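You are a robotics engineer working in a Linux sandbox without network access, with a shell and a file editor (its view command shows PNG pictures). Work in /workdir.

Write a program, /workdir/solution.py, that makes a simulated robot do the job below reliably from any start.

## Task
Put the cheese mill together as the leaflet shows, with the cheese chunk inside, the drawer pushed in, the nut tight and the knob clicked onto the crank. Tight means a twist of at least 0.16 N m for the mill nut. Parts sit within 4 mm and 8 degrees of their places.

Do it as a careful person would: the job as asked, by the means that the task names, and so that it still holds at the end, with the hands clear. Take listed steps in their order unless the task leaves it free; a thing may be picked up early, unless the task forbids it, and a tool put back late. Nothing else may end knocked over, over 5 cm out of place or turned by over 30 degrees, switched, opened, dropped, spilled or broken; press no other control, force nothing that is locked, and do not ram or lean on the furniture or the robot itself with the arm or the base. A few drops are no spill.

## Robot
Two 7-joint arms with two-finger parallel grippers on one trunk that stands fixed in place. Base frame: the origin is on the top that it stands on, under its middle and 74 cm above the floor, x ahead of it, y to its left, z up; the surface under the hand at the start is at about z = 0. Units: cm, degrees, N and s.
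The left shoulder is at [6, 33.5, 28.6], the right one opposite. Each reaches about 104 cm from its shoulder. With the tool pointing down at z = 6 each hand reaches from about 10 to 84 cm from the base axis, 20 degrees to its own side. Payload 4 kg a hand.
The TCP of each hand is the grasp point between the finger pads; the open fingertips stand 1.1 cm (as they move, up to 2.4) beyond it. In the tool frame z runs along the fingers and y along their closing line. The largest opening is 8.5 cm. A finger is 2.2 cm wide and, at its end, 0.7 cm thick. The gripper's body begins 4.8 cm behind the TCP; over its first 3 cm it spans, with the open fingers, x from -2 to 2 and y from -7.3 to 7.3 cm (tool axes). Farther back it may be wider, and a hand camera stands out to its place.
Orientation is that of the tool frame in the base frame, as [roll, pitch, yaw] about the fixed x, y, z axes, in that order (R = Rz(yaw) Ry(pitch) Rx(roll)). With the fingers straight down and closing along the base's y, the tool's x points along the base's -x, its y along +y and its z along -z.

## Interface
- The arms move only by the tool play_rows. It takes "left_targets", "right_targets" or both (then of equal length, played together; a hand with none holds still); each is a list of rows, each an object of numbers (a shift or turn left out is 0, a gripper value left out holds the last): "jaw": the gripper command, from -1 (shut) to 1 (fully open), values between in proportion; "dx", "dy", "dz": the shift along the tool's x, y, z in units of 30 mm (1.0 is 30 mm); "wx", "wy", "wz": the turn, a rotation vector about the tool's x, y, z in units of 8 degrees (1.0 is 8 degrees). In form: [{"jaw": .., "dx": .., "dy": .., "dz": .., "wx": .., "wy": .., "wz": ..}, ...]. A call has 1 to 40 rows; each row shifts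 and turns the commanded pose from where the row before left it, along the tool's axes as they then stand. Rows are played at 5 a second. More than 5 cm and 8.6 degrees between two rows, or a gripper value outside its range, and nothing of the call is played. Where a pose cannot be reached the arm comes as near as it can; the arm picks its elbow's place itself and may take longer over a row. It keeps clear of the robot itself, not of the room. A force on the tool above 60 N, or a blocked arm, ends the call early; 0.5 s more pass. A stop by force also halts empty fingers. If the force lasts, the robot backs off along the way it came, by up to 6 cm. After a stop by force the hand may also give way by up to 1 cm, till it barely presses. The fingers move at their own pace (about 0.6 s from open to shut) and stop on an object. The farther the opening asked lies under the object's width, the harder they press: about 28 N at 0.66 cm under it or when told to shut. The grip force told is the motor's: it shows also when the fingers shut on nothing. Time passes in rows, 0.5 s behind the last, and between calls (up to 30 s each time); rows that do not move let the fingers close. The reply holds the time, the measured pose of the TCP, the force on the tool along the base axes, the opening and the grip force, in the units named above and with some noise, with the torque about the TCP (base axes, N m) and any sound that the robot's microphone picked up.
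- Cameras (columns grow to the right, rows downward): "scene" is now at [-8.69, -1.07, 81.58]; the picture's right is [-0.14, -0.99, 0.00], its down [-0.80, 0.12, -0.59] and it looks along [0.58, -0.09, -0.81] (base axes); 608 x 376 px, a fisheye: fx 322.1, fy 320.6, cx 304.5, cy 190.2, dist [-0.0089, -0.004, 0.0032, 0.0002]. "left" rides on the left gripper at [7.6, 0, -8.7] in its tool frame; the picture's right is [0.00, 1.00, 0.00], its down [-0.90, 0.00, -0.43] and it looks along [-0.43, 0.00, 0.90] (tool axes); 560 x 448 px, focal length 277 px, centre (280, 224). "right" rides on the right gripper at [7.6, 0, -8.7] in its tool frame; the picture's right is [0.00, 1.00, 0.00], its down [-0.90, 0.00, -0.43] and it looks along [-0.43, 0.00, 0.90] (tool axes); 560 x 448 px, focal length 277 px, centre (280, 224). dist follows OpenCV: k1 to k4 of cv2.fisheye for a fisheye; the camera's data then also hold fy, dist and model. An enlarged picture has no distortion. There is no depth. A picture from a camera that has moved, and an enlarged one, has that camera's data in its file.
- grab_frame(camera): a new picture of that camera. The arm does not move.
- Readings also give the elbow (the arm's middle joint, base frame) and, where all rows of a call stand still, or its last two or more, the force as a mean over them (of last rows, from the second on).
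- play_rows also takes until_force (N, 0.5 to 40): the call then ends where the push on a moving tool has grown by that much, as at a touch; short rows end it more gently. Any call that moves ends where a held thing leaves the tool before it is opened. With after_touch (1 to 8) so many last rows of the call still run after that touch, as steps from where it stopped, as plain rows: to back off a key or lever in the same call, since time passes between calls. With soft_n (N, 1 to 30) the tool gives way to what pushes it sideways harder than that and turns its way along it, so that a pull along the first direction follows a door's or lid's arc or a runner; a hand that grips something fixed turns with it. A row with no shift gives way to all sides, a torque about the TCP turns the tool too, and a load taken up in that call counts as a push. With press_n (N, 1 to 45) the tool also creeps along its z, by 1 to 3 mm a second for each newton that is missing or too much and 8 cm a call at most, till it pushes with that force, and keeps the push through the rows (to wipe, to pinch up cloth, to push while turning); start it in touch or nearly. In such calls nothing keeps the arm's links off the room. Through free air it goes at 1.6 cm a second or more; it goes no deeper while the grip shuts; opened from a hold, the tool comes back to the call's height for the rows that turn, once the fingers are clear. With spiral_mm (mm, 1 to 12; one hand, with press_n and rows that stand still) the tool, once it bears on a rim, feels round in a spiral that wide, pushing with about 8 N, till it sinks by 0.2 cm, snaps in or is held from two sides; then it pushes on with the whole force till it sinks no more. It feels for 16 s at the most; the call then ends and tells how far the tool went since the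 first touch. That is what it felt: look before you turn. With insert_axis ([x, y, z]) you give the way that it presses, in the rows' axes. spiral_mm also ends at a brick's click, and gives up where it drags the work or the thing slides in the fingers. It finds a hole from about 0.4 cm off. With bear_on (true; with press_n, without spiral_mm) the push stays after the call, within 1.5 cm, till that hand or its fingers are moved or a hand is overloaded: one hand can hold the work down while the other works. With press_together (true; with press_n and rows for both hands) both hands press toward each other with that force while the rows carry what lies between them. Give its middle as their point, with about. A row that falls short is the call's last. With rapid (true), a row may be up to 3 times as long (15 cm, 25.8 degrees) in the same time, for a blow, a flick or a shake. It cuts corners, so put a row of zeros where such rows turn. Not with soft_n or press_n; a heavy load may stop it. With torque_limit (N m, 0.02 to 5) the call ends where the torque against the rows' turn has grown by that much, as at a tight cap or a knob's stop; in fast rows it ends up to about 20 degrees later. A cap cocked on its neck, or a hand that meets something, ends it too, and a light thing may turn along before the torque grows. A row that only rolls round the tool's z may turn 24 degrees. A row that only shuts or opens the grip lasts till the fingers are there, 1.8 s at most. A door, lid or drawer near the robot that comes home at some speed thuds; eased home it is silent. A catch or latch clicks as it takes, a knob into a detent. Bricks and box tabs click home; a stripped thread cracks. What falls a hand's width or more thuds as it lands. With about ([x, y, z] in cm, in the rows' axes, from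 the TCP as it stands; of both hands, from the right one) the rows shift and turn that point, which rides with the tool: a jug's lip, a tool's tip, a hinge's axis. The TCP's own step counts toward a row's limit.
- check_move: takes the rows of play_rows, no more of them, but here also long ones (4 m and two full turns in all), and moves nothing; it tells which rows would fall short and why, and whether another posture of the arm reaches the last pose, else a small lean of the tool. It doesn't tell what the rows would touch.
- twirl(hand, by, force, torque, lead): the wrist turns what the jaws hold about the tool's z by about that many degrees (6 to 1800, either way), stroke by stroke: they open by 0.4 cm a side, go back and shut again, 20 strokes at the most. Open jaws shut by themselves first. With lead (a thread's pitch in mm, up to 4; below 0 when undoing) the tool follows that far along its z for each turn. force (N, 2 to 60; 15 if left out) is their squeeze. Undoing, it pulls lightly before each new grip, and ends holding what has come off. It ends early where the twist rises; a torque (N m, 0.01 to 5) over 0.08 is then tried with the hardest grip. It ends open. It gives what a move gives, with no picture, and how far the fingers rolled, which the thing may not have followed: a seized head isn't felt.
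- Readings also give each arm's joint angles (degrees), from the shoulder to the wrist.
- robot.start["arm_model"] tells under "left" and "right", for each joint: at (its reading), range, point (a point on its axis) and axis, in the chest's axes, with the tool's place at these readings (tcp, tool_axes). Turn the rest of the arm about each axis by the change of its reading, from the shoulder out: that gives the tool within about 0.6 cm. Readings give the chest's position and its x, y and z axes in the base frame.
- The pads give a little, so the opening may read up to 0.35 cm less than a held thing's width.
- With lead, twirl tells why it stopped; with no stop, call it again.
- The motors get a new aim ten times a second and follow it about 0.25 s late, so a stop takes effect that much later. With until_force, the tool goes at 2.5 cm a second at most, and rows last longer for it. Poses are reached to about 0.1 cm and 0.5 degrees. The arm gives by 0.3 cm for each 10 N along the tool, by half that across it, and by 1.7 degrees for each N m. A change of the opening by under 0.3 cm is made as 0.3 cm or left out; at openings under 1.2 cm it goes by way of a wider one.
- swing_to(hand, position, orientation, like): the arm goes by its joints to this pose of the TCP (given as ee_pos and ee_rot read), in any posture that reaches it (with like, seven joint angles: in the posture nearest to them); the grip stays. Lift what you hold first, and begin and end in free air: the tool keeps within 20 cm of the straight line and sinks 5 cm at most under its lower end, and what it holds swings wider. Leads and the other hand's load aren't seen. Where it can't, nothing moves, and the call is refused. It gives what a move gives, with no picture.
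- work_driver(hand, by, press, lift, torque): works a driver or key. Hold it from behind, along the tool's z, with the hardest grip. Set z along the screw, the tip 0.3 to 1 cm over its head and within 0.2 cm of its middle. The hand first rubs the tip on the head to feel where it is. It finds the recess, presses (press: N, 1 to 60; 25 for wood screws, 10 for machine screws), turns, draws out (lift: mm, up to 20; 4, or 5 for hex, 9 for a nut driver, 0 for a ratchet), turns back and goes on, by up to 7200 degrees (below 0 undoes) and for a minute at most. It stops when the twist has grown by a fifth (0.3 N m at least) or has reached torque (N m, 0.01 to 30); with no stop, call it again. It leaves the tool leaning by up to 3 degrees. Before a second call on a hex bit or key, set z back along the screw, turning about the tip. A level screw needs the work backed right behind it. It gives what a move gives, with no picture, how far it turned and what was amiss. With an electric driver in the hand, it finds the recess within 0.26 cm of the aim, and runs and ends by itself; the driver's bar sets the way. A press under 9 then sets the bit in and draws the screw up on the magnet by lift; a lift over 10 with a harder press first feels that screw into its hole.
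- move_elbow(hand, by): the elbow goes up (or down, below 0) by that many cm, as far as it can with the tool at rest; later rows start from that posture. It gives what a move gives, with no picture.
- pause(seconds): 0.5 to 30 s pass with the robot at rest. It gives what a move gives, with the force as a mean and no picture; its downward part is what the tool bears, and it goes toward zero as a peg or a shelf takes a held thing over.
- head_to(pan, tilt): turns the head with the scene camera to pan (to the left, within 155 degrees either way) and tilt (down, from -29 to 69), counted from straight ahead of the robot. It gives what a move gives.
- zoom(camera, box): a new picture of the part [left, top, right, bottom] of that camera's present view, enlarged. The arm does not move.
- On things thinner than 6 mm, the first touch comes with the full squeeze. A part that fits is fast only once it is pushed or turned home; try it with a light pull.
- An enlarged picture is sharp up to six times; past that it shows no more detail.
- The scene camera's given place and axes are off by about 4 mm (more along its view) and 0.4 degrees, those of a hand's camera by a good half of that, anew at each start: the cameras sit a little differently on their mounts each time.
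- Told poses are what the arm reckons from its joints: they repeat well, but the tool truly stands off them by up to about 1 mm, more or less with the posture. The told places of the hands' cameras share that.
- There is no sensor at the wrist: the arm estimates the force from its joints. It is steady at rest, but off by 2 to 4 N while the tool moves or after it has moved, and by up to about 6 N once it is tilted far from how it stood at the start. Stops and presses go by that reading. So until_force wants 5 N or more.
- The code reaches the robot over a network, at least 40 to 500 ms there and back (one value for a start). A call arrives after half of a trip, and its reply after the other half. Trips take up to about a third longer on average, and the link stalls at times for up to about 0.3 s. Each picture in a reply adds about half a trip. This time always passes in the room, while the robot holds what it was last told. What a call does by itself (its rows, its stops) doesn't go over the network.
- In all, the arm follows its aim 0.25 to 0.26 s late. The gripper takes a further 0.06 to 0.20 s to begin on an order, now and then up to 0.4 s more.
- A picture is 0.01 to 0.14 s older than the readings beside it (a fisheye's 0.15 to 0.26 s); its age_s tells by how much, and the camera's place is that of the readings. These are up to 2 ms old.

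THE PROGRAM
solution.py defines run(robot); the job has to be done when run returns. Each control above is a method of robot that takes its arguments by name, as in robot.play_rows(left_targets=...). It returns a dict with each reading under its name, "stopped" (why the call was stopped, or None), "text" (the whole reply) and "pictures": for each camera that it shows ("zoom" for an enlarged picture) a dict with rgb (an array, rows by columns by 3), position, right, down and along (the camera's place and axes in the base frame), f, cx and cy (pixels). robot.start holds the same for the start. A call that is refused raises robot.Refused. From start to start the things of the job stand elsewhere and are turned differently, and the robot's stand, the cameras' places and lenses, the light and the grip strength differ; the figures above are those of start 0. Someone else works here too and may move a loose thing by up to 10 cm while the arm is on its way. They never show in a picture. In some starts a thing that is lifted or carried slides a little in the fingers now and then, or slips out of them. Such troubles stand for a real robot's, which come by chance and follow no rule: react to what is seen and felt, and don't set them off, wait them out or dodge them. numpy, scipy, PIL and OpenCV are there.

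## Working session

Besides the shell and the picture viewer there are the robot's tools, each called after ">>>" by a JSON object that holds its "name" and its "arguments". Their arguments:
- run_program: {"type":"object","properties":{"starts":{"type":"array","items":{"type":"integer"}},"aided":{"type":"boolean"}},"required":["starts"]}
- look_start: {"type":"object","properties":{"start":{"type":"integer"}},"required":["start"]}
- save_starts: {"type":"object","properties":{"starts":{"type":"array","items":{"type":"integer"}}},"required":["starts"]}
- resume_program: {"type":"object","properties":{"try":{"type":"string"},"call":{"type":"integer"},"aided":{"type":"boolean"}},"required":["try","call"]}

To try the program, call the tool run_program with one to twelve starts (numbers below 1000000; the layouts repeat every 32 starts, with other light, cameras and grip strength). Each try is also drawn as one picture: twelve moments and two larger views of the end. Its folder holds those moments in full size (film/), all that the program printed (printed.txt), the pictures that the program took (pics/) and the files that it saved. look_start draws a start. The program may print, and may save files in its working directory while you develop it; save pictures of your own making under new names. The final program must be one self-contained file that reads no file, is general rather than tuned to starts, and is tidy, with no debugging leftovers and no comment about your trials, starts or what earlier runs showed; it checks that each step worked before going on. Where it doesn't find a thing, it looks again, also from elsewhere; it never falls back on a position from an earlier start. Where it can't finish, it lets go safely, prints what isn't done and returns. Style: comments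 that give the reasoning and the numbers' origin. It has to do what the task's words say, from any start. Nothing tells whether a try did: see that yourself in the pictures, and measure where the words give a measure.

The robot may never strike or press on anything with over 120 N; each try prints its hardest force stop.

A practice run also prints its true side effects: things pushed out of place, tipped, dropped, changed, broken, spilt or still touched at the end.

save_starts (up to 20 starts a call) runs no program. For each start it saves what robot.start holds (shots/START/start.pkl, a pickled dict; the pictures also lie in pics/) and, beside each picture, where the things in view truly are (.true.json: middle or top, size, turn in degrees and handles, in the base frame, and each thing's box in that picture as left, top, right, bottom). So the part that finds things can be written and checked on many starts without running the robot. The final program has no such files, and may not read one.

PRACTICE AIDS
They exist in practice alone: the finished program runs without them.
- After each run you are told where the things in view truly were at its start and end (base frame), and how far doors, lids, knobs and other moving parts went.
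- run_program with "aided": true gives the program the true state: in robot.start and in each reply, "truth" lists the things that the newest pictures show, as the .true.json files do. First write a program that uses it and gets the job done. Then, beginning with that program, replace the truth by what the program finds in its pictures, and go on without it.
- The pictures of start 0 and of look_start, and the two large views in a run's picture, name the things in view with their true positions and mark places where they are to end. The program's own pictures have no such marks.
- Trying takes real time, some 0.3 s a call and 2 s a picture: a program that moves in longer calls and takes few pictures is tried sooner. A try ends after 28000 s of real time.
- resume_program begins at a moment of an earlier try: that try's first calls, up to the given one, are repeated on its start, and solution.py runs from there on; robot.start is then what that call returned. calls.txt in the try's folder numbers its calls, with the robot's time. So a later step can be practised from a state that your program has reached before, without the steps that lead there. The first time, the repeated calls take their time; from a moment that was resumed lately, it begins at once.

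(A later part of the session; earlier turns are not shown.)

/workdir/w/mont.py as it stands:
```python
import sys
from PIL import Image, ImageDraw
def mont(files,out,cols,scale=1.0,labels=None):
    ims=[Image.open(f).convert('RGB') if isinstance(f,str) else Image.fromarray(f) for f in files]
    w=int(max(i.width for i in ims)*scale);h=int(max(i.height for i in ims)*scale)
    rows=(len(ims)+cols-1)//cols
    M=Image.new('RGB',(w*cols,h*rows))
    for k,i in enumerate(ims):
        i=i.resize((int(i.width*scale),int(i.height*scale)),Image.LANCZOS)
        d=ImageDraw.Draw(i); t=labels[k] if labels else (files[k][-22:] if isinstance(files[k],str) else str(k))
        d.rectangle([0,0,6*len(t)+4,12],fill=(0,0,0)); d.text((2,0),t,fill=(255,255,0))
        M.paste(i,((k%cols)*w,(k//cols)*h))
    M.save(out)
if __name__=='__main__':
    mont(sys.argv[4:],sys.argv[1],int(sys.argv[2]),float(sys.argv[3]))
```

>>> {"name": "resume_program", "arguments": {"try": "runs/012_start7", "call": 65, "aided": true}}

```text
start 7: the program crashed; ended at 159 s after 1 calls; force stops 0; side effects: none; picture: runs/014_start7/film.png
truly, at the start (base frame, cm): mill drawer middle [14.1, 9.0, 1.7], turned 75.0 degrees; grating disc middle [38.0, 22.8, 0.8], turned 13.0 degrees; cheese chunk middle [12.7, 20.5, 1.7], turned -146.0 degrees; mill barrel middle [35.9, 33.4, 3.5], turned -164.0 degrees; press plate middle [28.1, -11.5, 3.3], turned -155.0 degrees; mill lid middle [37.0, -22.8, 1.3], turned 38.0 degrees; mill crank middle [37.1, 13.4, 0.9], turned 171.0 degrees; crank knob middle [4.1, -16.7, 1.3], turned -81.0 degrees; mill nut middle [25.0, -20.6, 0.7], turned 45.0 degrees; leaflet middle [60.8, 3.5, 13.3], turned -91.0 degrees
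truly, at the end (base frame, cm): mill drawer middle [31.5, -0.1, 2.7], turned -90.0 degrees; grating disc middle [38.0, 22.8, 0.8], turned 13.0 degrees; cheese chunk middle [12.7, 20.5, 1.7], turned -146.0 degrees; mill barrel middle [35.9, 33.4, 3.5], turned -164.0 degrees; press plate middle [28.1, -11.5, 3.3], turned -155.0 degrees; mill lid middle [37.0, -22.8, 1.3], turned 38.0 degrees; mill crank middle [37.1, 13.4, 0.9], turned 171.0 degrees; crank knob middle [4.1, -16.7, 1.3], turned -81.0 degrees; mill nut middle [25.0, -20.6, 0.7], turned 45.0 degrees; leaflet middle [60.8, 3.5, 13.3], turned -91.0 degrees
Traceback (most recent call last):
  File "solution.py", line 11, in run
    c=job.planner.reach([S.path_through(S.tool(at,head,tilt),(0,0,14))],8.5,job.hands); h=c[0]; h.jaw(8.5); job.travel(h,c[2]); h.go(c[1][-1]); shot(h,(28,0,3),5.5); h.go(c[1][0])
                                                                                                            ~~~~~~~~~~^^^^^^^^
  File "/workdir/w/sol.py", line 1173, in travel
    raise Trouble(f'there is no free way for the {hand.side} arm')
sol.Trouble: there is no free way for the left arm
```

```bash
cd /workdir && d=$(ls -d runs/* | tail -1); tail -12 $d/log.txt | cut -c1-200; python3 w/mont.py w/m2.png 2 1.2 $d/pics/*zoom.png
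```

```text
#66 t159 l jaw1.00  [20.20 0.04 18.23] [180.0 0.1 179.9] F[-0 1 2] o8.52 Traceback (most recent call last):
  File "/workdir/w/mont.py", line 15, in <module>
    mont(sys.argv[4:],sys.argv[1],int(sys.argv[2]),float(sys.argv[3]))
    ~~~~^^^^^^^^^^^^^^^^^^^^^^^^^^^^^^^^^^^^^^^^^^^^^^^^^^^^^^^^^^^^^^
  File "/workdir/w/mont.py", line 4, in mont
    ims=[Image.open(f).convert('RGB') if isinstance(f,str) else Image.fromarray(f) for f in files]
         ~~~~~~~~~~^^^
    fp = builtins.open(filename, "rb")
FileNotFoundError: [Errno 2] No such file or directory: 'runs/014_start7/pics/*zoom.png'
```

```bash
cd /workdir; ls w w/src; wc w/src/*
```

```text
w:
__pycache__
build.sh
dev.py
devrun.py
kin.py
lg.sh
m1.png
m2.png
meas.py
mont.py
rp.py
sol.py
src
t1.py
t10.py
t11.py
t2.py
t3.py
t4.py
t5.py
t6.py
t7.py
t8.py
t9.py
x0.py

w/src:
a_head.py
b_shapes.py
c_view.py
d_find.py
e_arm.py
f_plan.py
g_hand.py
h_survey.py
i_job.py
   99   355  2662 w/src/a_head.py
  169  1133  8928 w/src/b_shapes.py
  175  1164  9126 w/src/c_view.py
  152   979  7934 w/src/d_find.py
  137  1033  7022 w/src/e_arm.py
  239  1658 12395 w/src/f_plan.py
  142   811  6847 w/src/g_hand.py
  185  1036  8980 w/src/h_survey.py
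  232  1214 10956 w/src/i_job.py
 1530  9383 74850 total
```

```bash
cd /workdir; cat w/src/a_head.py w/src/b_shapes.py
```

```text
"""Put the cheese mill together in the leaflet's order.

The head camera finds the parts, a planner chooses a hand and a grasp that keep the arm off
everything else, and the hand's camera measures the held part and its seat in the same view,
so that the camera's mounting error cancels. Every step is checked by touch and by sight.

Units: cm, degrees, N. A pose is a 4 x 4 matrix. Sizes were measured on enlarged pictures.
"""
import itertools
from dataclasses import dataclass

import cv2
import numpy as np
from scipy.optimize import least_squares
from scipy.spatial.transform import Rotation


class Trouble(Exception):
    """A step did not work; the text says what was seen or felt."""


class Barred(Trouble):
    """The robot found a swing too close to itself; nothing moved."""


# ------------------------------------------------------------------------------------ poses

def pose(at=(0, 0, 0), yaw=0.0, pitch=0.0, roll=0.0):
    T = np.eye(4)
    T[:3, :3] = Rotation.from_euler('xyz', [roll, pitch, yaw], degrees=True).as_matrix()
    T[:3, 3] = at
    return T


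def tool(at, heading, tilt=0.0):
    """Hand pose with the camera's side toward `heading`. At tilt 0 the fingers point down;
    a tilt above 0 swings them toward the heading and brings the camera over them."""
    return pose(at, heading, -tilt, 180)


def inv(T):
    return np.linalg.inv(T)


def apply(T, points):
    return np.asarray(points, float) @ T[:3, :3].T + T[:3, 3]


def moved(T, shift):
    T = T.copy()
    T[:3, 3] += shift
    return T


def raised(T, dz):
    return moved(T, [0, 0, dz])


def twisted(T, twist):
    """T shifted and turned along its own axes (three shifts, then a rotation vector in rad)."""
    D = np.eye(4)
    D[:3, :3] = Rotation.from_rotvec(twist[3:]).as_matrix()
    D[:3, 3] = twist[:3]
    return T @ D


def twist_between(A, B):
    D = inv(A) @ B
    return np.r_[D[:3, 3], Rotation.from_matrix(D[:3, :3]).as_rotvec()]


def gap_between(A, B):
    """Distance and angle between two poses."""
    twist = twist_between(A, B)
    return np.linalg.norm(twist[:3]), np.degrees(np.linalg.norm(twist[3:]))


def bearing(vector):
    return np.degrees(np.arctan2(vector[1], vector[0]))


def lean(T):
    """Angle between a pose's z and the vertical."""
    return np.degrees(np.arccos(np.clip(T[2, 2], -1, 1)))


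def wrap(angle, period=360):
    return (angle + period / 2) % period - period / 2


def unit(v):
    return v / np.maximum(np.linalg.norm(v, axis=-1, keepdims=True), 1e-9)


def ring(radius, corners=48, start=0.0):
    a = np.radians(start + np.arange(corners) * 360 / corners)
    return radius * np.c_[np.cos(a), np.sin(a)]


# ----------------------------------------------------------------------------------- shapes

class Solid:
    """A convex piece: an outline (anticlockwise), scaled and stacked by (scale, z) pairs.

    It keeps its edges as sample points with the normals of the two faces that meet there.
    `holes` are outlines drawn on its end faces. A solid that is not `opaque` hides nothing."""

    def __init__(self, outline, stack, holes=(), at=np.eye(4), opaque=True, glass=False):
        outline = np.asarray(outline, float)
        rings = np.array([np.c_[outline * s, np.full(len(outline), z)] for s, z in stack])
        self.at, self.opaque, self.round = at, opaque and not glass, len(outline) > 12
        self.low, self.high = rings.min((0, 1)), rings.max((0, 1))
        self.bore = np.abs(holes[0]).max() if holes else -np.inf
        after = np.roll(rings, -1, 1)
        sides = unit(np.cross(after[:-1] - rings[:-1], rings[1:] - rings[:-1]))
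        top = np.tile([0, 0, 1.0], (1, len(outline), 1))
        faces = np.concatenate([-top, sides, top])
        edges = [(rings, after, faces[:-1], faces[1:]),
                 (rings[:-1], rings[1:], np.roll(sides, 1, 1), sides)]
        for hole, end in itertools.product(holes, (0, -1)):
            a = np.c_[hole, np.full(len(hole), stack[end][1])]
            edges.append((a, np.roll(a, -1, 0), np.tile(faces[end, 0], (len(a), 1)), np.zeros_like(a)))
        a, b, n1, n2 = (np.vstack([e[k].reshape(-1, 3) for e in edges]) for k in range(4))
        length = np.linalg.norm(b - a, axis=1)
        spacing = np.clip(np.max(self.high - self.low) / 25, 0.1, 0.8)
        count = np.ceil(length / spacing).astype(int)
        i = np.repeat(np.arange(len(a)), count)
        share = np.concatenate([(np.arange(n) + 0.5) / n for n in count])
        R = at[:3, :3]
        self.points = apply(at, a[i] + share[:, None] * (b - a)[i])
        self.tangents, self.n1, self.n2 = unit(b - a)[i] @ R.T, n1[i] @ R.T, n2[i] @ R.T
        self.lengths = (length / count)[i]
        # Faces that meet at over 50 degrees show an edge; flatter ones only as an outline.
        self.sharp = (self.n1 * self.n2).sum(1) < np.cos(np.radians(50))
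        self.always = self.sharp & glass
        self.corners = apply(at, rings.reshape(-1, 3))
        few = slice(None, None, 2 if self.round else 1)
        self.normals = np.vstack([sides[:, few].reshape(-1, 3), faces[[0, -1], 0]]) @ R.T
        on_face = np.vstack([rings[:-1, few].reshape(-1, 3), rings[[0, -1], 0]])
        self.offsets = (self.normals * apply(at, on_face)).sum(1)

    def hides(self, points, eye, skin):
        """Which sight lines from the eye to the points pass more than `skin` deep through it."""
        outside = points @ self.normals.T - self.offsets + skin
        rate = (eye - points) @ self.normals.T
        t = -outside / np.where(np.abs(rate) < 1e-9, 1e-9, rate)
        return np.where(rate < 0, t, 0).max(1).clip(0) < np.where(rate < 0, 1, t).min(1).clip(None, 1)

    def distance(self, points):
        """Distance from its bounding tube or box, below 0 inside."""
        p = (points - self.at[:3, 3]) @ self.at[:3, :3]
        d = np.abs(p - (self.low + self.high) / 2) - (self.high - self.low) / 2
        if self.round:
            r = np.hypot(p[..., 0], p[..., 1])
            d = np.stack([np.maximum(r - self.high[0], self.bore - r), d[..., 2]], -1)
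        return np.linalg.norm(d.clip(0), axis=-1) + d.max(-1).clip(None, 0)


def turned(*profile, **options):
    return Solid(ring(1), profile, **options)


def oblong(x0, x1, y0, y1):
    return np.array([[x0, y0], [x1, y0], [x1, y1], [x0, y1]])


def block(x0, x1, y0, y1, z0, z1, **options):
    return Solid(oblong(x0, x1, y0, y1), [(1, z0), (1, z1)], **options)


class Shape:
    """A rigid thing made of convex solids."""

    def __init__(self, *solids):
        self.solids = solids
        for name in ('points', 'tangents', 'n1', 'n2', 'lengths', 'sharp', 'always', 'corners'):
            setattr(self, name, np.concatenate([getattr(s, name) for s in solids]))
        self.middle = (self.corners.min(0) + self.corners.max(0)) / 2
        self.radius = np.linalg.norm(self.corners - self.middle, axis=1).max()

    def hides(self, T, points, eye, skin=0.03):
        points, eye = apply(inv(T), points), apply(inv(T), eye)
        hidden = np.zeros(len(points), bool)
        for solid in self.solids:
            if solid.opaque:
                hidden |= solid.hides(points, eye, skin)
        return hidden

    def edges(self, T, eye, others=()):
        """Indices of the edge samples that can be seen from the eye, past the other things."""
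        sight = unit(apply(inv(T), eye) - self.points)
        front1, front2 = (sight * self.n1).sum(1) > 0, (sight * self.n2).sum(1) > 0
        i = np.flatnonzero((front1 != front2) | (self.sharp & front1) | self.always)
        i = i[~self.hides(T, apply(T, self.points[i]), eye)]
        for shape, U in others:
            i = i[~shape.hides(U, apply(T, self.points[i]), eye, skin=0.0)]
        return i

    def distance(self, T, points):
        local = (points - T[:3, 3]) @ T[:3, :3]
        return np.min([s.distance(local) for s in self.solids], 0)


# The mill's frame: the origin on the table under the spindle, x out of the drawer's slot.
APRON, DECK, SPINDLE_TOP = 0.8, 5.8, 17.35
MILL = Shape(
    block(-5.96, 9.36, -6.92, 6.92, 0, APRON),
    block(-4.68, 4.68, -4.68, 4.68, APRON, DECK),
    turned((4.39, DECK), (4.39, 6.8), holes=[ring(3.95)], opaque=False),
    turned((0.39, 5.5), (0.39, SPINDLE_TOP - 0.15), (0.3, SPINDLE_TOP)))

# The leaflet's frame: the origin under the middle of its lower edge, x the way it faces.
LEAFLET = Shape(block(-0.2, 0, -21, 21, 0, 30, at=pose(pitch=-28.5)), block(-19.3, 0, -21, 21, 0, 0.2))

# The head's post with its foot and bracket, and an arm's foot, in the base frame.
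POST = Shape(turned((5.2, 0), (5.2, 9)), block(-7, 7, -3, 3, 8, 11),
             turned((2.7, 0), (2.7, 52), at=pose((-1.5, 0, 10), pitch=-11)))
ARM_FOOT = Shape(turned((5, 0), (5, 35)))
HEAD = Shape(turned((9, 60), (9, 92), at=pose((-11, 0, 0))))

CHEESE_OUTLINE = [(-0.92, -0.9), (0, -2.05), (0.5, -1.42), (0.8, -0.73), (0.92, 0),
                  (0.8, 0.73), (0.5, 1.42), (0, 2.05), (-0.92, 0.9)]

# Each part's frame: the origin in the middle of its underside as it sits in the mill, z up;
# x toward the drawer's knob, the cheese's rind, a flat of the hexagon, the crank's pin.
PIN_AT, PIN_TOP, CRANK_ARM_TOP = 7.15, 1.9, 0.6
SHAPES = {
    'drawer': Shape(block(-3.97, 3.97, -2.87, 2.87, 0, 3.25),
                    turned((0.4, 4), (0.4, 4.8), at=pose((0, 0, 1.7), pitch=90)),
                    turned((0.82, 4.9), (0.82, 5.85), (0.68, 6), at=pose((0, 0, 1.7), pitch=90))),
    'disc': Shape(turned((3.7, 0), (3.7, 0.15)),
                  turned((0.8, 0.15), (0.8, 1.6), holes=[ring(0.45)])),
    'cheese': Shape(Solid(CHEESE_OUTLINE, [(1, 0), (1, 3.4)])),
    'barrel': Shape(turned((3.7, 0), (3.7, 7), holes=[ring(3.3)], glass=True)),
    'plate': Shape(turned((3.15, 0), (3.15, 0.4)),
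                   Solid(ring(0.866, 6, 30), [(1, 0.4), (1, 6.6)], holes=[ring(0.45)])),
    'lid': Shape(turned((3.2, 0), (3.2, 0.6)), turned((3.76, 0.6), (3.76, 1.2)),
                 turned((2.39, 1.2), (2.39, 2.6), holes=[ring(0.95)])),
    'crank': Shape(turned((1.45, 0), (1.45, 1), holes=[ring(0.91, 6, 30)]),
                   Solid([(1.3, -0.68), (7.3, -0.68), (7.7, -0.42), (7.85, 0), (7.7, 0.42), (7.3, 0.68),
                          (1.3, 0.68)], [(1, 0), (1, CRANK_ARM_TOP)]),
                   turned((0.25, CRANK_ARM_TOP), (0.25, PIN_TOP - 0.08), (0.19, PIN_TOP),
                          at=pose((PIN_AT, 0, 0)))),
    'nut': Shape(turned((1.33, 0), (1.33, 1.4), holes=[ring(0.43)])),
    'knob': Shape(turned((0.8, 0), (0.88, 0.1), (0.88, 1.42), holes=[ring(0.38)]),
                  turned((0.88, 1.42), (1.25, 1.8), (1.24, 2.6), (1.08, 2.9), (0.6, 3.1))),
}
ORDER = list(SHAPES)

# Where the parts sit in the mill's frame: each height is the sum of the parts under it. The
# leaflet draws the cheese and the crank to the right of the drawer.
SEATS = {
    'drawer': pose((0.7, 0, APRON)), 'disc': pose((0, 0, DECK)), 'cheese': pose((0, 2, 5.95), 90),
    'barrel': pose((0, 0, 5.95)), 'plate': pose((0, 0, 9.35), 90), 'lid': pose((0, 0, 12.35)),
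    'crank': pose((0, 0, 14.95), 90), 'nut': pose((0, 0, 15.95)),
    'knob': pose((0, PIN_AT, 14.95 + CRANK_ARM_TOP)),
}
# The turn about its z after which a part looks the same; 0 for a round one.
PERIOD = {'drawer': 360, 'cheese': 360, 'crank': 360, 'plate': 60}


def resting(name, pitch=0.0, roll=0.0):
    """The part's pose when it lies on the table, so tipped, with its middle over the origin."""
    T, shape = pose(pitch=pitch, roll=roll), SHAPES[name]
    x, y, _ = apply(T, shape.middle)
    return moved(T, [-x, -y, -apply(T, shape.corners)[:, 2].min()])
```

```bash
cd /workdir; cat w/src/c_view.py w/src/d_find.py w/src/e_arm.py
```

```text
# ------------------------------------------------------------------------ pictures and fits

class View:
    """A picture without distortion, with its camera's pose."""

    def __init__(self, picture, correction=np.eye(4), blockers=()):
        self.rgb = np.asarray(picture['rgb'])[..., :3]
        axes = np.array([picture[k] for k in ('right', 'down', 'along')], float)
        self.axes = axes @ correction[:3, :3].T
        self.eye = apply(correction, picture['position'])
        self.f, self.centre = picture['f'], np.array([picture['cx'], picture['cy']]) - 0.5
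        self.size = np.array(self.rgb.shape[1::-1])
        self.blockers = list(blockers)
        self._slopes = {}

    def project(self, points):
        q = (np.asarray(points, float) - self.eye) @ self.axes.T
        return self.centre + self.f * q[..., :2] / np.maximum(q[..., 2:], 0.1)

    def rays(self, pixels):
        uv = (np.asarray(pixels, float) - self.centre) / self.f
        return np.concatenate([uv, np.ones_like(uv[..., :1])], -1) @ self.axes

    def on_level(self, pixels, z):
        d = self.rays(pixels)
        return self.eye + d * (z - self.eye[2]) / np.minimum(d[..., 2:], -1e-3)

    def scale(self, point):
        """Pixels per cm at a point."""
        return self.f / max((point - self.eye) @ self.axes[2], 1.0)

    def inside(self, pixels, border=3):
        return ((pixels > border) & (pixels < self.size - 1 - border)).all(-1)

    def slopes(self, blur):
        """Gradient pictures along u and v, in grey levels of step height.

        The channels are brightness and two colour differences. The latter count double,
        because shadows and plank joints, which are not the parts' edges, lack them."""
        blur = 2 ** (round(2 * np.log2(max(blur, 1))) / 2)
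        if blur not in self._slopes:
            mix = np.array([[0.33, 0.33, 0.33], [1, -1, 0], [0.4, 0.4, -0.8]], np.float32)
            smooth = cv2.GaussianBlur(self.rgb.astype(np.float32) @ mix.T, (0, 0), blur)
            self._slopes[blur] = [g * np.float32(2.5 * blur) for g in np.gradient(smooth, axis=(1, 0))]
        return self._slopes[blur]

    def edge_strength(self, pixels, normals, blur):
        """How much more the colour changes across than along the expected edges (rows x samples)."""
        u, v = (np.ascontiguousarray(pixels[..., k], np.float32) for k in (0, 1))
        gu, gv = (cv2.remap(g, u, v, cv2.INTER_CUBIC) for g in self.slopes(blur))
        nu, nv = normals[..., :1], normals[..., 1:]
        return np.linalg.norm(gu * nu + gv * nv, axis=-1) - np.linalg.norm(gv * nu - gu * nv, axis=-1)

    def normals(self, points, tangents):
        t = self.project(points + 0.01 * tangents) - self.project(points)
        return unit(t)[..., ::-1] * [-1, 1], np.linalg.norm(t, axis=-1) * 100

    def silhouette(self, shape, T, corner=(0, 0), size=None):
        """Mask of the pixels that the shape covers, in a window of the picture."""
        mask = np.zeros(tuple(self.size[::-1] if size is None else size[::-1]), np.uint8)
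        for solid in shape.solids:
            points = apply(T, solid.corners)
            points = points[(points - self.eye) @ self.axes[2] > 1]
            if len(points) > 2:
                uv = np.round(16 * (self.project(points) - corner)).astype(np.int32)
                cv2.fillConvexPoly(mask, cv2.convexHull(uv), 1, shift=4)
        return mask


@dataclass
class Fit:
    pose: np.ndarray
    support: float      # share of the outline that has a picture's edge on it
    seen: float         # share of the outline that nothing hides
    info: np.ndarray    # inverse covariance of the pose's twist, from the picture alone


def seen_edges(view, shape, T, others):
    i = shape.edges(T, view.eye, view.blockers + list(others))
    return i[view.inside(view.project(apply(T, shape.points[i])))]


def search(view, shape, T, reach, turns=(0,), others=(), keep=3, frame=None):
    """The shifts (within `reach`) and turns of T that put most of its outline on edges. They lie
    in the x-y plane of `frame`, which is level through the shape's middle if left out."""
    middle = apply(T, shape.middle)
    frame = pose(middle) if frame is None else frame
    scale = view.scale(middle)
    step = max(reach / 8, 1.2 / scale)
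    grid = np.arange(-np.ceil(reach / step), np.ceil(reach / step) + 1) * step
    shifts = np.array([(x, y, 0) for x in grid for y in grid]) @ frame[:3, :3].T
    found = []
    for turn in turns:
        U = frame @ pose(yaw=turn) @ inv(frame) @ T
        i = seen_edges(view, shape, U, others)
        if len(i) < 10:
            continue
        i = i[::1 + len(i) // 250]
        points = apply(U, shape.points[i])
        normals, stretch = view.normals(points, shape.tangents[i] @ U[:3, :3].T)
        strength = view.edge_strength(view.project(points + shifts[:, None]), normals, 0.6 * step * scale)
        weight = stretch * shape.lengths[i]
        score = (strength / (np.abs(strength) + 8)) @ weight / weight.sum()
        table = score.reshape(len(grid), -1).astype(np.float32)
        peaks = np.flatnonzero(table >= cv2.dilate(table, np.ones((3, 3))))
        found += [(score[k], moved(U, shifts[k])) for k in peaks[np.argsort(-score[peaks])[:keep]]]
    return [U for _, U in sorted(found, key=lambda f: -f[0])[:keep]] or [T]


def looseness(T, level=1.0, height=0.05, tip=0.1, turn=10.0, axes=np.eye(3)):
    """Prior for a fit: how far (one sigma) T may shift and turn about the given axes."""
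    R = np.kron(np.eye(2), axes.T @ T[:3, :3])
    sigma = np.r_[np.broadcast_to(level, 2), height, np.radians(np.r_[np.broadcast_to(tip, 2), turn])]
    return R.T @ np.diag(sigma ** -2.0) @ R


def refine(views, shape, T, prior, reach, others=(), anchor=None):
    """Slide the shape's edges onto the pictures' edges, looking `reach` cm to each side at first."""
    anchor = T if anchor is None else anchor
    info, support, seen = np.zeros((6, 6)), 0.0, 0.0
    for narrowing in (1, 0.6, 0.35, 0.2, 0.1):
        rows, matched, shown, whole = [], 0.0, 1e-9, 1e-9
        for view in views:
            i = seen_edges(view, shape, T, others)
            if len(i) < 10:
                continue
            points = apply(T, shape.points[i])
            scale = view.scale(points.mean(0))
            span = max(reach * narrowing * scale, 2.5)
            uv = view.project(points)
            normals, stretch = view.normals(points, shape.tangents[i] @ T[:3, :3].T)
            steps = np.linspace(-span, span, 21)
            strength = view.edge_strength(uv[:, None] + steps[:, None] * normals[:, None],
                                          normals[:, None], span / 4)
            peak = (strength[:, 1:-1] >= strength[:, :-2]) & (strength[:, 1:-1] >= strength[:, 2:])
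            merit = np.sqrt(strength[:, 1:-1].clip(0)) * peak * np.exp(-(steps[1:-1] / span) ** 2)
            k = merit.argmax(1) + 1
            a, b, c = (strength[np.arange(len(k)), k + d] for d in (-1, 0, 1))
            offset = steps[k] + (span / 20 * (a - c) / np.minimum(a - 2 * b + c, -1e-6)).clip(-1, 1)
            # Grain makes edges of about 3 grey levels; real ones count in full from about 10.
            trust = np.clip((b - 2) / 8, 0, 1) * (merit.max(1) > 0)
            pixels = stretch * shape.lengths[i]
            rows.append((view, i, uv + offset[:, None] * normals, normals,
                         trust * np.minimum(pixels / 6, 1), max(span / 4, 0.7)))
            near = np.abs(offset) < max(1.2, 0.03 * scale)
            matched += pixels @ (near * np.clip((b - 2) / 3, 0, 1) * (merit.max(1) > 0))
            shown += pixels.sum()
            whole += pixels.sum() * len(shape.edges(T, view.eye)) / len(i)
        support, seen = matched / shown, shown / whole
        for _ in range(3):
            info, pull = np.zeros((6, 6)), np.zeros(6)
            for view, i, target, normals, weight, tolerance in rows:
                points = apply(T, shape.points[i])
                uv = view.project(points)
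                miss = ((target - uv) * normals).sum(1)
                depth = (points - view.eye) @ view.axes[2]
                slope = (view.f * normals @ view.axes[:2]
                         - ((uv - view.centre) * normals).sum(1)[:, None] * view.axes[2]) / depth[:, None]
                slope = slope @ T[:3, :3]
                J = np.c_[slope, np.cross(shape.points[i], slope)]
                # The errors of neighbouring samples go together, so ten count as one.
                w = weight / (tolerance ** 2 + miss ** 2) / 10
                info += J.T @ (J * w[:, None])
                pull += J.T @ (w * miss)
            T = twisted(T, np.linalg.solve(info + prior, pull + prior @ twist_between(T, anchor)))
    return Fit(T, support, seen, info)


def locate(views, shape, T, reach, turns=(0,), others=(), **loose):
    """The best fit of a shape that lies within `reach` of T."""
    starts = search(views[0], shape, T, reach, turns, others)
    fits = [refine(views, shape, U, looseness(U, **loose), min(reach / 2, 0.3), others) for U in starts]
    return max(fits, key=lambda f: f.support)


# ---------------------------------------------------------------------- finding the things

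# Colours as ranges of log(red / green), log(blue / green) and log(green), each less the
# table's value in the same picture, which takes out the light and the camera's colour cast.
STEEL = ((0.08, 0.27), (0.07, 0.35), (-0.6, 2))
BLACK = ((0.05, 0.27), (0.06, 0.35), (-3, -0.45))
BROWN = ((0.22, 0.62), (-0.25, 0.2), (-3, -0.2))
BRASS = ((0.1, 0.55), (-1.5, -0.3), (-1.2, 2))
PALE = ((0.1, 0.45), (-0.5, 0.05), (-0.8, 2))
RED = ((0.6, 3), (-0.4, 0.5), (-3, 2))
PINK = ((0.35, 3), (0.05, 0.5), (-0.6, 2))
GLASS = ((-0.08, 0.09), (0.06, 0.2), (-1, 1))
WOOD = ((0.2, 0.65), (-0.6, -0.05), (-1.2, 1))
PAPER = ((0.06, 0.27), (0.08, 0.27), (0.1, 2))
COLOURS = {'drawer': [BROWN, BRASS], 'disc': [STEEL], 'cheese': [PALE], 'barrel': [GLASS],
           'plate': [BLACK], 'lid': [RED, PINK], 'crank': [STEEL], 'nut': [BRASS, PALE],
           'knob': [BROWN], 'mill': [WOOD, STEEL], 'leaflet': [PAPER]}


def log_colours(rgb):
    L = np.log(cv2.GaussianBlur(rgb.astype(np.float32), (0, 0), 0.7) + 6)
    return np.stack([L[..., 0] - L[..., 1], L[..., 2] - L[..., 1], L[..., 1]], -1)


def table_mask(colours):
    """The table is the only large green surface; a colour cast trades red for blue, so the
    sum of the two ratios tells green under any light."""
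    smooth = cv2.blur(colours, (5, 5))
    green = (smooth[..., 0] + smooth[..., 1] < -0.2) & (smooth[..., 0] < 0.0) & (smooth[..., 2] > 3.8)
    return cv2.morphologyEx(green.astype(np.uint8), cv2.MORPH_OPEN, np.ones((7, 7))) > 0


class Table:
    """The table's top as a rectangle."""

    def __init__(self, views):
        points = []
        for view in views:
            mask = table_mask(log_colours(view.rgb))
            _, labels, stats, _ = cv2.connectedComponentsWithStats(mask.astype(np.uint8))
            large = np.flatnonzero(stats[1:, cv2.CC_STAT_AREA] > 0.01 * mask.size) + 1
            v, u = np.nonzero(np.isin(labels, large))
            points.append(view.on_level(np.c_[u, v][::7], 0)[:, :2])
        points = np.vstack(points).astype(np.float32)
        if len(points) < 500:
            raise Trouble('the table is not in view')
        (x, y), size, angle = cv2.minAreaRect(points)
        self.pose, self.half = pose((x, y, 0), angle), np.array(size) / 2

    def margin(self, point):
        """How far inside the edge a point lies."""
        return (self.half - np.abs(apply(inv(self.pose), point)[..., :2])).min(-1)

    def wall_behind(self, leaflet):
        """The wall runs along the table's edge at the leaflet's back."""
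        sides = [self.pose @ pose(yaw=90 * k) @ pose((self.half[k % 2], 0, 0)) for k in range(4)]
        return Shape(block(0, 20, -150, 150, -5, 150)), min(sides, key=lambda T: T[:3, 0] @ leaflet[:3, 0])


class Finder:
    """Looks for things in a wide picture: by colour, then by outline, then by edges."""

    def __init__(self, view, table, known=()):
        self.view, self.table, self.known = view, table, list(known)
        self.colours = log_colours(view.rgb)
        green = table_mask(self.colours)
        if green.mean() > 0.01:
            self.colours -= np.median(self.colours[green], 0)
        self.green = green.astype(np.float32)
        covered = np.zeros(green.shape, np.uint8)
        for shape, T in view.blockers + self.known:
            covered |= view.silhouette(shape, T)
        self.free = 1 - covered.astype(np.float32)

    def likeness(self, name, pixels):
        colours = self.colours
        if name == 'barrel':
            # The glass shifts the table's colour less than shade does: compare with what is near.
            near = cv2.GaussianBlur(colours * self.green[..., None], (0, 0), pixels)
            near /= cv2.GaussianBlur(self.green, (0, 0), pixels)[..., None] + 1e-3
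            colours = cv2.blur(colours - near, (3, 3))
        ranges = np.array(COLOURS[name], np.float32)[:, None, None]
        outside = np.maximum(ranges[..., 0] - colours, colours - ranges[..., 1]) / [0.05, 0.05, 0.2]
        return (1 - outside.max(-1).clip(0, 1)).max(0).astype(np.float32) * self.free

    def seeds(self, like, pixels, count):
        """The places where the colour stands out most from its surroundings, at the thing's size."""
        response = cv2.GaussianBlur(like, (0, 0), pixels / 2.5) - cv2.GaussianBlur(like, (0, 0), pixels)
        size = 2 * int(pixels / 2) + 3
        v, u = np.nonzero((response >= cv2.dilate(response, np.ones((size, size)))) & (response > 0.02))
        uv = np.c_[u, v][np.argsort(-response[v, u])]
        return uv[self.table.margin(self.view.on_level(uv, 0)) > -pixels / 6][:count]

    def match(self, like, shape, T):
        """Shift T to where the colour fills its silhouette and stops at its rim."""
        middle = apply(T, shape.middle)
        centre, reach = self.view.project(middle), shape.radius * self.view.scale(middle)
        corner = np.round(centre - 2 * reach - 6).astype(int)
        side, edge = int(4 * reach + 12), int(0.6 * reach)
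        if side > 3 * self.view.size.max():
            return -1.0, T
        shrink = min(1.0, 100 / side)
        M = np.array([[shrink, 0, -corner[0] * shrink], [0, shrink, -corner[1] * shrink]])
        size = (int(side * shrink),) * 2
        colour, free = (cv2.warpAffine(a, M, size) for a in (like, self.free))
        inner = self.view.silhouette(shape, T, corner + edge, (side - 2 * edge,) * 2)
        inner = cv2.resize(inner, None, fx=shrink, fy=shrink, interpolation=cv2.INTER_NEAREST)
        rim = cv2.dilate(inner, np.ones((9, 9))) - cv2.dilate(inner, np.ones((3, 3)))
        if not rim.any():
            return -1.0, T

        def mean(mask):
            total, shown = (cv2.matchTemplate(a, mask.astype(np.float32), cv2.TM_CCORR)
                            for a in (colour, free))
            return total / np.maximum(shown, 0.7 * mask.sum())

        _, score, _, at = cv2.minMaxLoc(mean(inner) - 0.7 * mean(rim))
        spot = self.view.on_level(centre + np.array(at) / shrink - edge, middle[2])
        return score, moved(T, spot - middle)

    def find(self, name, shape, rests, count=6):
        """Likely places of a thing as (score, pose), the best first. 1 is a perfect score."""
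        view = self.view
        pixels = shape.radius * view.scale(view.on_level(view.size / 2, 0))
        like = self.likeness(name, pixels)
        found = []
        for seed, (rest, period) in itertools.product(self.seeds(like, pixels, count), rests):
            middle = apply(rest, shape.middle)
            at = view.on_level(seed, middle[2]) - [0, 0, middle[2]]
            tries = [self.match(like, shape, pose(at, yaw) @ moved(rest, -middle * [1, 1, 0]))
                     for yaw in np.arange(0, max(period, 1), 12)]
            tries.sort(key=lambda t: -t[0])
            other_way = [t for t in tries if gap_between(t[1], tries[0][1])[1] > 120]
            for _, T in tries[:1] + other_way[:1]:
                score, T = self.match(like, shape, T)
                if score < (0.15 if name == 'barrel' else 0.3):
                    continue
                turns = (-6, 0, 6) if period else (0,)
                T = search(view, shape, T, max(0.15 * shape.radius, 0.4), turns, self.known, keep=1)[0]
                fit = refine([view], shape, T, looseness(T), max(0.3, shape.radius / 20), self.known)
                if fit.seen > 0.35 and self.table.margin(apply(fit.pose, shape.middle)) > 0:
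                    weight = 0.15 if name == 'barrel' else 0.5
                    found.append((score ** weight * fit.support, fit.pose))
        return sorted(found, key=lambda f: -f[0])


def usual_rest(name):
    """How the parts are laid out: as they go into the mill, but for the knob, which lies on
    its head with its neck 5 degrees up."""
    return (resting(name, pitch=95), 360) if name == 'knob' else (resting(name), PERIOD.get(name, 0))


# ---------------------------------------------------------------------- the arm's geometry

WIDEST = 8.5
# Folded up and back, an arm is above 65 cm, out of the head's view and of the other arm's way.
PARKED = np.array([8, -25, 0, 75, 0, 75, 0.0])


def tip_at(opening):
    """How far the fingertips stand beyond the TCP; they swing forward as they shut."""
    return np.interp(opening, [0, 1.6, 4.2, 7.4, WIDEST], [2.4, 2.35, 2.1, 1.4, 1.05])


def hand_balls(opening):
    """Balls (x, y, z, radius) in the tool frame that cover gripper, camera and wrist."""
    y, z = opening / 2, tip_at(opening)
    pad = [(x, y + 0.4, z - 0.42, 0.42) for x in (-0.72, 0, 0.72)]
    pad += [(x, y + 0.7, z - back, 0.7) for x in (-0.45, 0.45) for back in (1.2, 2.2, 3.2)]
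    links = [ball for x in (-1.1, 1.1) for ball in ((x, y + 0.9, z - 4.4, 0.9), (x, y / 2 + 1.1, z - 6.5, 1))]
    links += [(0, y + 2, z - 5, 1.5), (0, y / 2 + 3.6, z - 7.3, 1.5), (0, 5.5, -8, 1.7)]
    half = np.array(pad + links + [(0, 1.8, -6.9, 2), (0, 2.3, -9, 2.4), (5.2, 2.3, -15, 2.9)])
    body = [(0, 0, -6.7, 2), (0, 0, -11.5, 4.2), (0, 0, -15.5, 4.9), (0, 0, -20, 5.2), (0, 0, -25, 5.4),
            (0, 0, -31, 6.3)]
    fittings = [(7.8, 0, -9.9, 2.1), (5.2, 0, -11.3, 1.1), (-4.2, 0, -9.4, 2), (-4.2, 0, -11, 2)]
    return np.vstack([half, half * [1, -1, 1, 1], body, fittings])


def load_balls(name, in_hand):
    """Balls in the tool frame along the edges of a held part."""
    points = SHAPES[name].points
    points = apply(in_hand, points[::1 + len(points) // 50])
    return np.c_[points, np.full(len(points), 0.3)]


def placed(balls, poses):
    """The balls at each of an array of poses."""
    centres = balls[:, :3] @ np.swapaxes(poses[..., :3, :3], -1, -2) + poses[..., None, :3, 3]
    return np.concatenate([centres, np.broadcast_to(balls[:, 3:], centres[..., :1].shape)], -1)


def finger_shape(opening):
    """What the gripper hides from its own camera, in the tool frame."""
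    y, z = opening / 2, tip_at(opening)
    finger = [block(-1.18, 1.18, y - 0.08, y + 1.4, z - 3.8, z + 0.08), block(-2, 2, y, y + 3.2, -8, z - 3.6)]
    other = [block(*np.c_[s.low, s.high].ravel(), at=pose(yaw=180)) for s in finger]
    return Shape(*finger, *other, block(-2.05, 2.05, -5, 5, -9, -4.6))


def rod(a, b, radius):
    """A cylinder from a to b as a shape with its pose."""
    length, along = np.linalg.norm(b - a), unit(b - a)
    return (Shape(turned((radius, -0.7 * radius), (radius, length + 0.7 * radius))),
            pose(a, bearing(along), np.degrees(np.arccos(along[2]))))


class Arm:
    """Kinematics from the robot's own arm model, for many postures at once."""

    def __init__(self, model, chest):
        self.zero, self.range = np.array(model['at']), np.array(model['range'])
        self.points = apply(chest, model['point'])
        self.axes = unit(np.array(model['axis'])) @ chest[:3, :3].T
        self.skews = np.array([np.cross(np.eye(3), a) for a in self.axes])
        self.tool = np.eye(4)
        self.tool[:3] = np.c_[np.transpose(model['tool_axes']), model['tcp']]
        self.tool = chest @ self.tool

    def forward(self, q):
        """Tool poses, and each joint's point and axis."""
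        R, t = np.tile(np.eye(3), (len(q), 1, 1)), np.zeros((len(q), 3))
        points, axes = [], []
        for angle, point, axis, K in zip(np.radians(q - self.zero).T, self.points, self.axes, self.skews):
            points.append(R @ point + t)
            axes.append(R @ axis)
            angle = angle[:, None, None]
            R = R @ (np.eye(3) + np.sin(angle) * K + (1 - np.cos(angle)) * (K @ K))
            t = points[-1] - R @ point
        T = np.tile(np.eye(4), (len(q), 1, 1))
        T[:, :3, :3], T[:, :3, 3] = R, t
        return T @ self.tool, np.stack(points, 1), np.stack(axes, 1)

    def pose_at(self, q):
        return self.forward(q[None])[0][0]

    def approach(self, q, targets, rounds):
        """Least joint motion toward the targets, which is also how the robot follows rows.
        Gives the postures and their misses; a radian counts as 30 cm, the hand's length."""
        for _ in range(rounds):
            T, points, axes = self.forward(q)
            sine = np.cross(T[:, :3, :3], targets[:, :3, :3], axis=1).sum(2) / 2
            cosine = ((T[:, :3, :3] * targets[:, :3, :3]).sum((1, 2)) - 1) / 2
            turn = unit(sine) * np.arctan2(np.linalg.norm(sine, axis=1), cosine)[:, None]
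            miss = np.c_[targets[:, :3, 3] - T[:, :3, 3], 30 * turn][..., None]
            J = np.concatenate([np.cross(axes, T[:, None, :3, 3] - points), 30 * axes], 2)
            step = np.degrees(J @ np.linalg.solve(np.swapaxes(J, 1, 2) @ J + np.eye(6), miss))[..., 0]
            q = q + step * np.minimum(1, 35 / np.abs(step).max(1, keepdims=True).clip(1e-9))
        return q, np.linalg.norm(miss, axis=(1, 2))

    def postures(self, targets):
        """Postures that reach the targets, with several elbow swivels and both bends of the
        wrist. Gives each one's target number and joint angles."""
        out = targets[:, :3, 3] - 31 * targets[:, :3, 2] - self.points[1]
        near = np.flatnonzero(np.linalg.norm(out, axis=1) < 73)     # upper arm 42, forearm 31.5
        index, swivel = np.repeat(near, 5), np.tile([-70, -35, 0, 35, 70], len(near))
        q = np.tile([0, 30, 0, 85, 0, 60, 0.0], (len(index), 1))
        q[:, 0] = bearing(out[index].T) * self.axes[0, 2] + swivel / 2
        q[:, 2] = swivel
        q, _ = self.approach(q, targets[index], 16)
        index, q = np.tile(index, 2), np.vstack([q, q * [1, 1, 1, 1, 1, -1, 1] + [0, 0, 0, 0, 180, 0, 180]])
        q, miss = self.approach(q, targets[index], 4)
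        q = wrap(q)
        good = (miss < 0.1) & (self.slack(q).min(1) > 0) & (q[:, 1] > -60)
        return index[good], q[good]

    def slack(self, q):
        """Degrees left to each joint's nearer limit."""
        return np.minimum(q - self.range[:, 0], self.range[:, 1] - q)

    def strain(self, q):
        """A cost for postures near a limit, with a straight wrist or elbow (where rows turn the
        joints fast), or far swivelled."""
        tight = np.c_[self.slack(q) / 25, np.abs(q[:, 5]) / 25, q[:, 3] / 35]
        return ((1 - tight).clip(0) ** 2).sum(1) * 2 + np.abs(q[:, [2, 4, 6]]) @ [0.003, 0.003, 0.001]

    def spine(self, q):
        """Tool poses, and points along hand (4), forearm (5) and upper arm (6) from the TCP back."""
        T, points, _ = self.forward(q)
        ends = [T[:, :3, 3] - 4 * T[:, :3, 2], points[:, 5], points[:, 3], points[:, 1]]
        parts = [np.linspace(a, b, n, endpoint=False, axis=1) for a, b, n in zip(ends, ends[1:], (4, 5, 6))]
        return T, np.concatenate(parts, 1)

    def links(self, q):
        """The arm above its foot as shapes with poses."""
        T, points, _ = self.forward(q[None])
        ends = [*points[0, [1, 3, 5]], T[0, :3, 3] - 4 * T[0, :3, 2]]
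        return [rod(a, b, radius) for a, b, radius in zip(ends, ends[1:], (5.2, 5.2, 8))]
```

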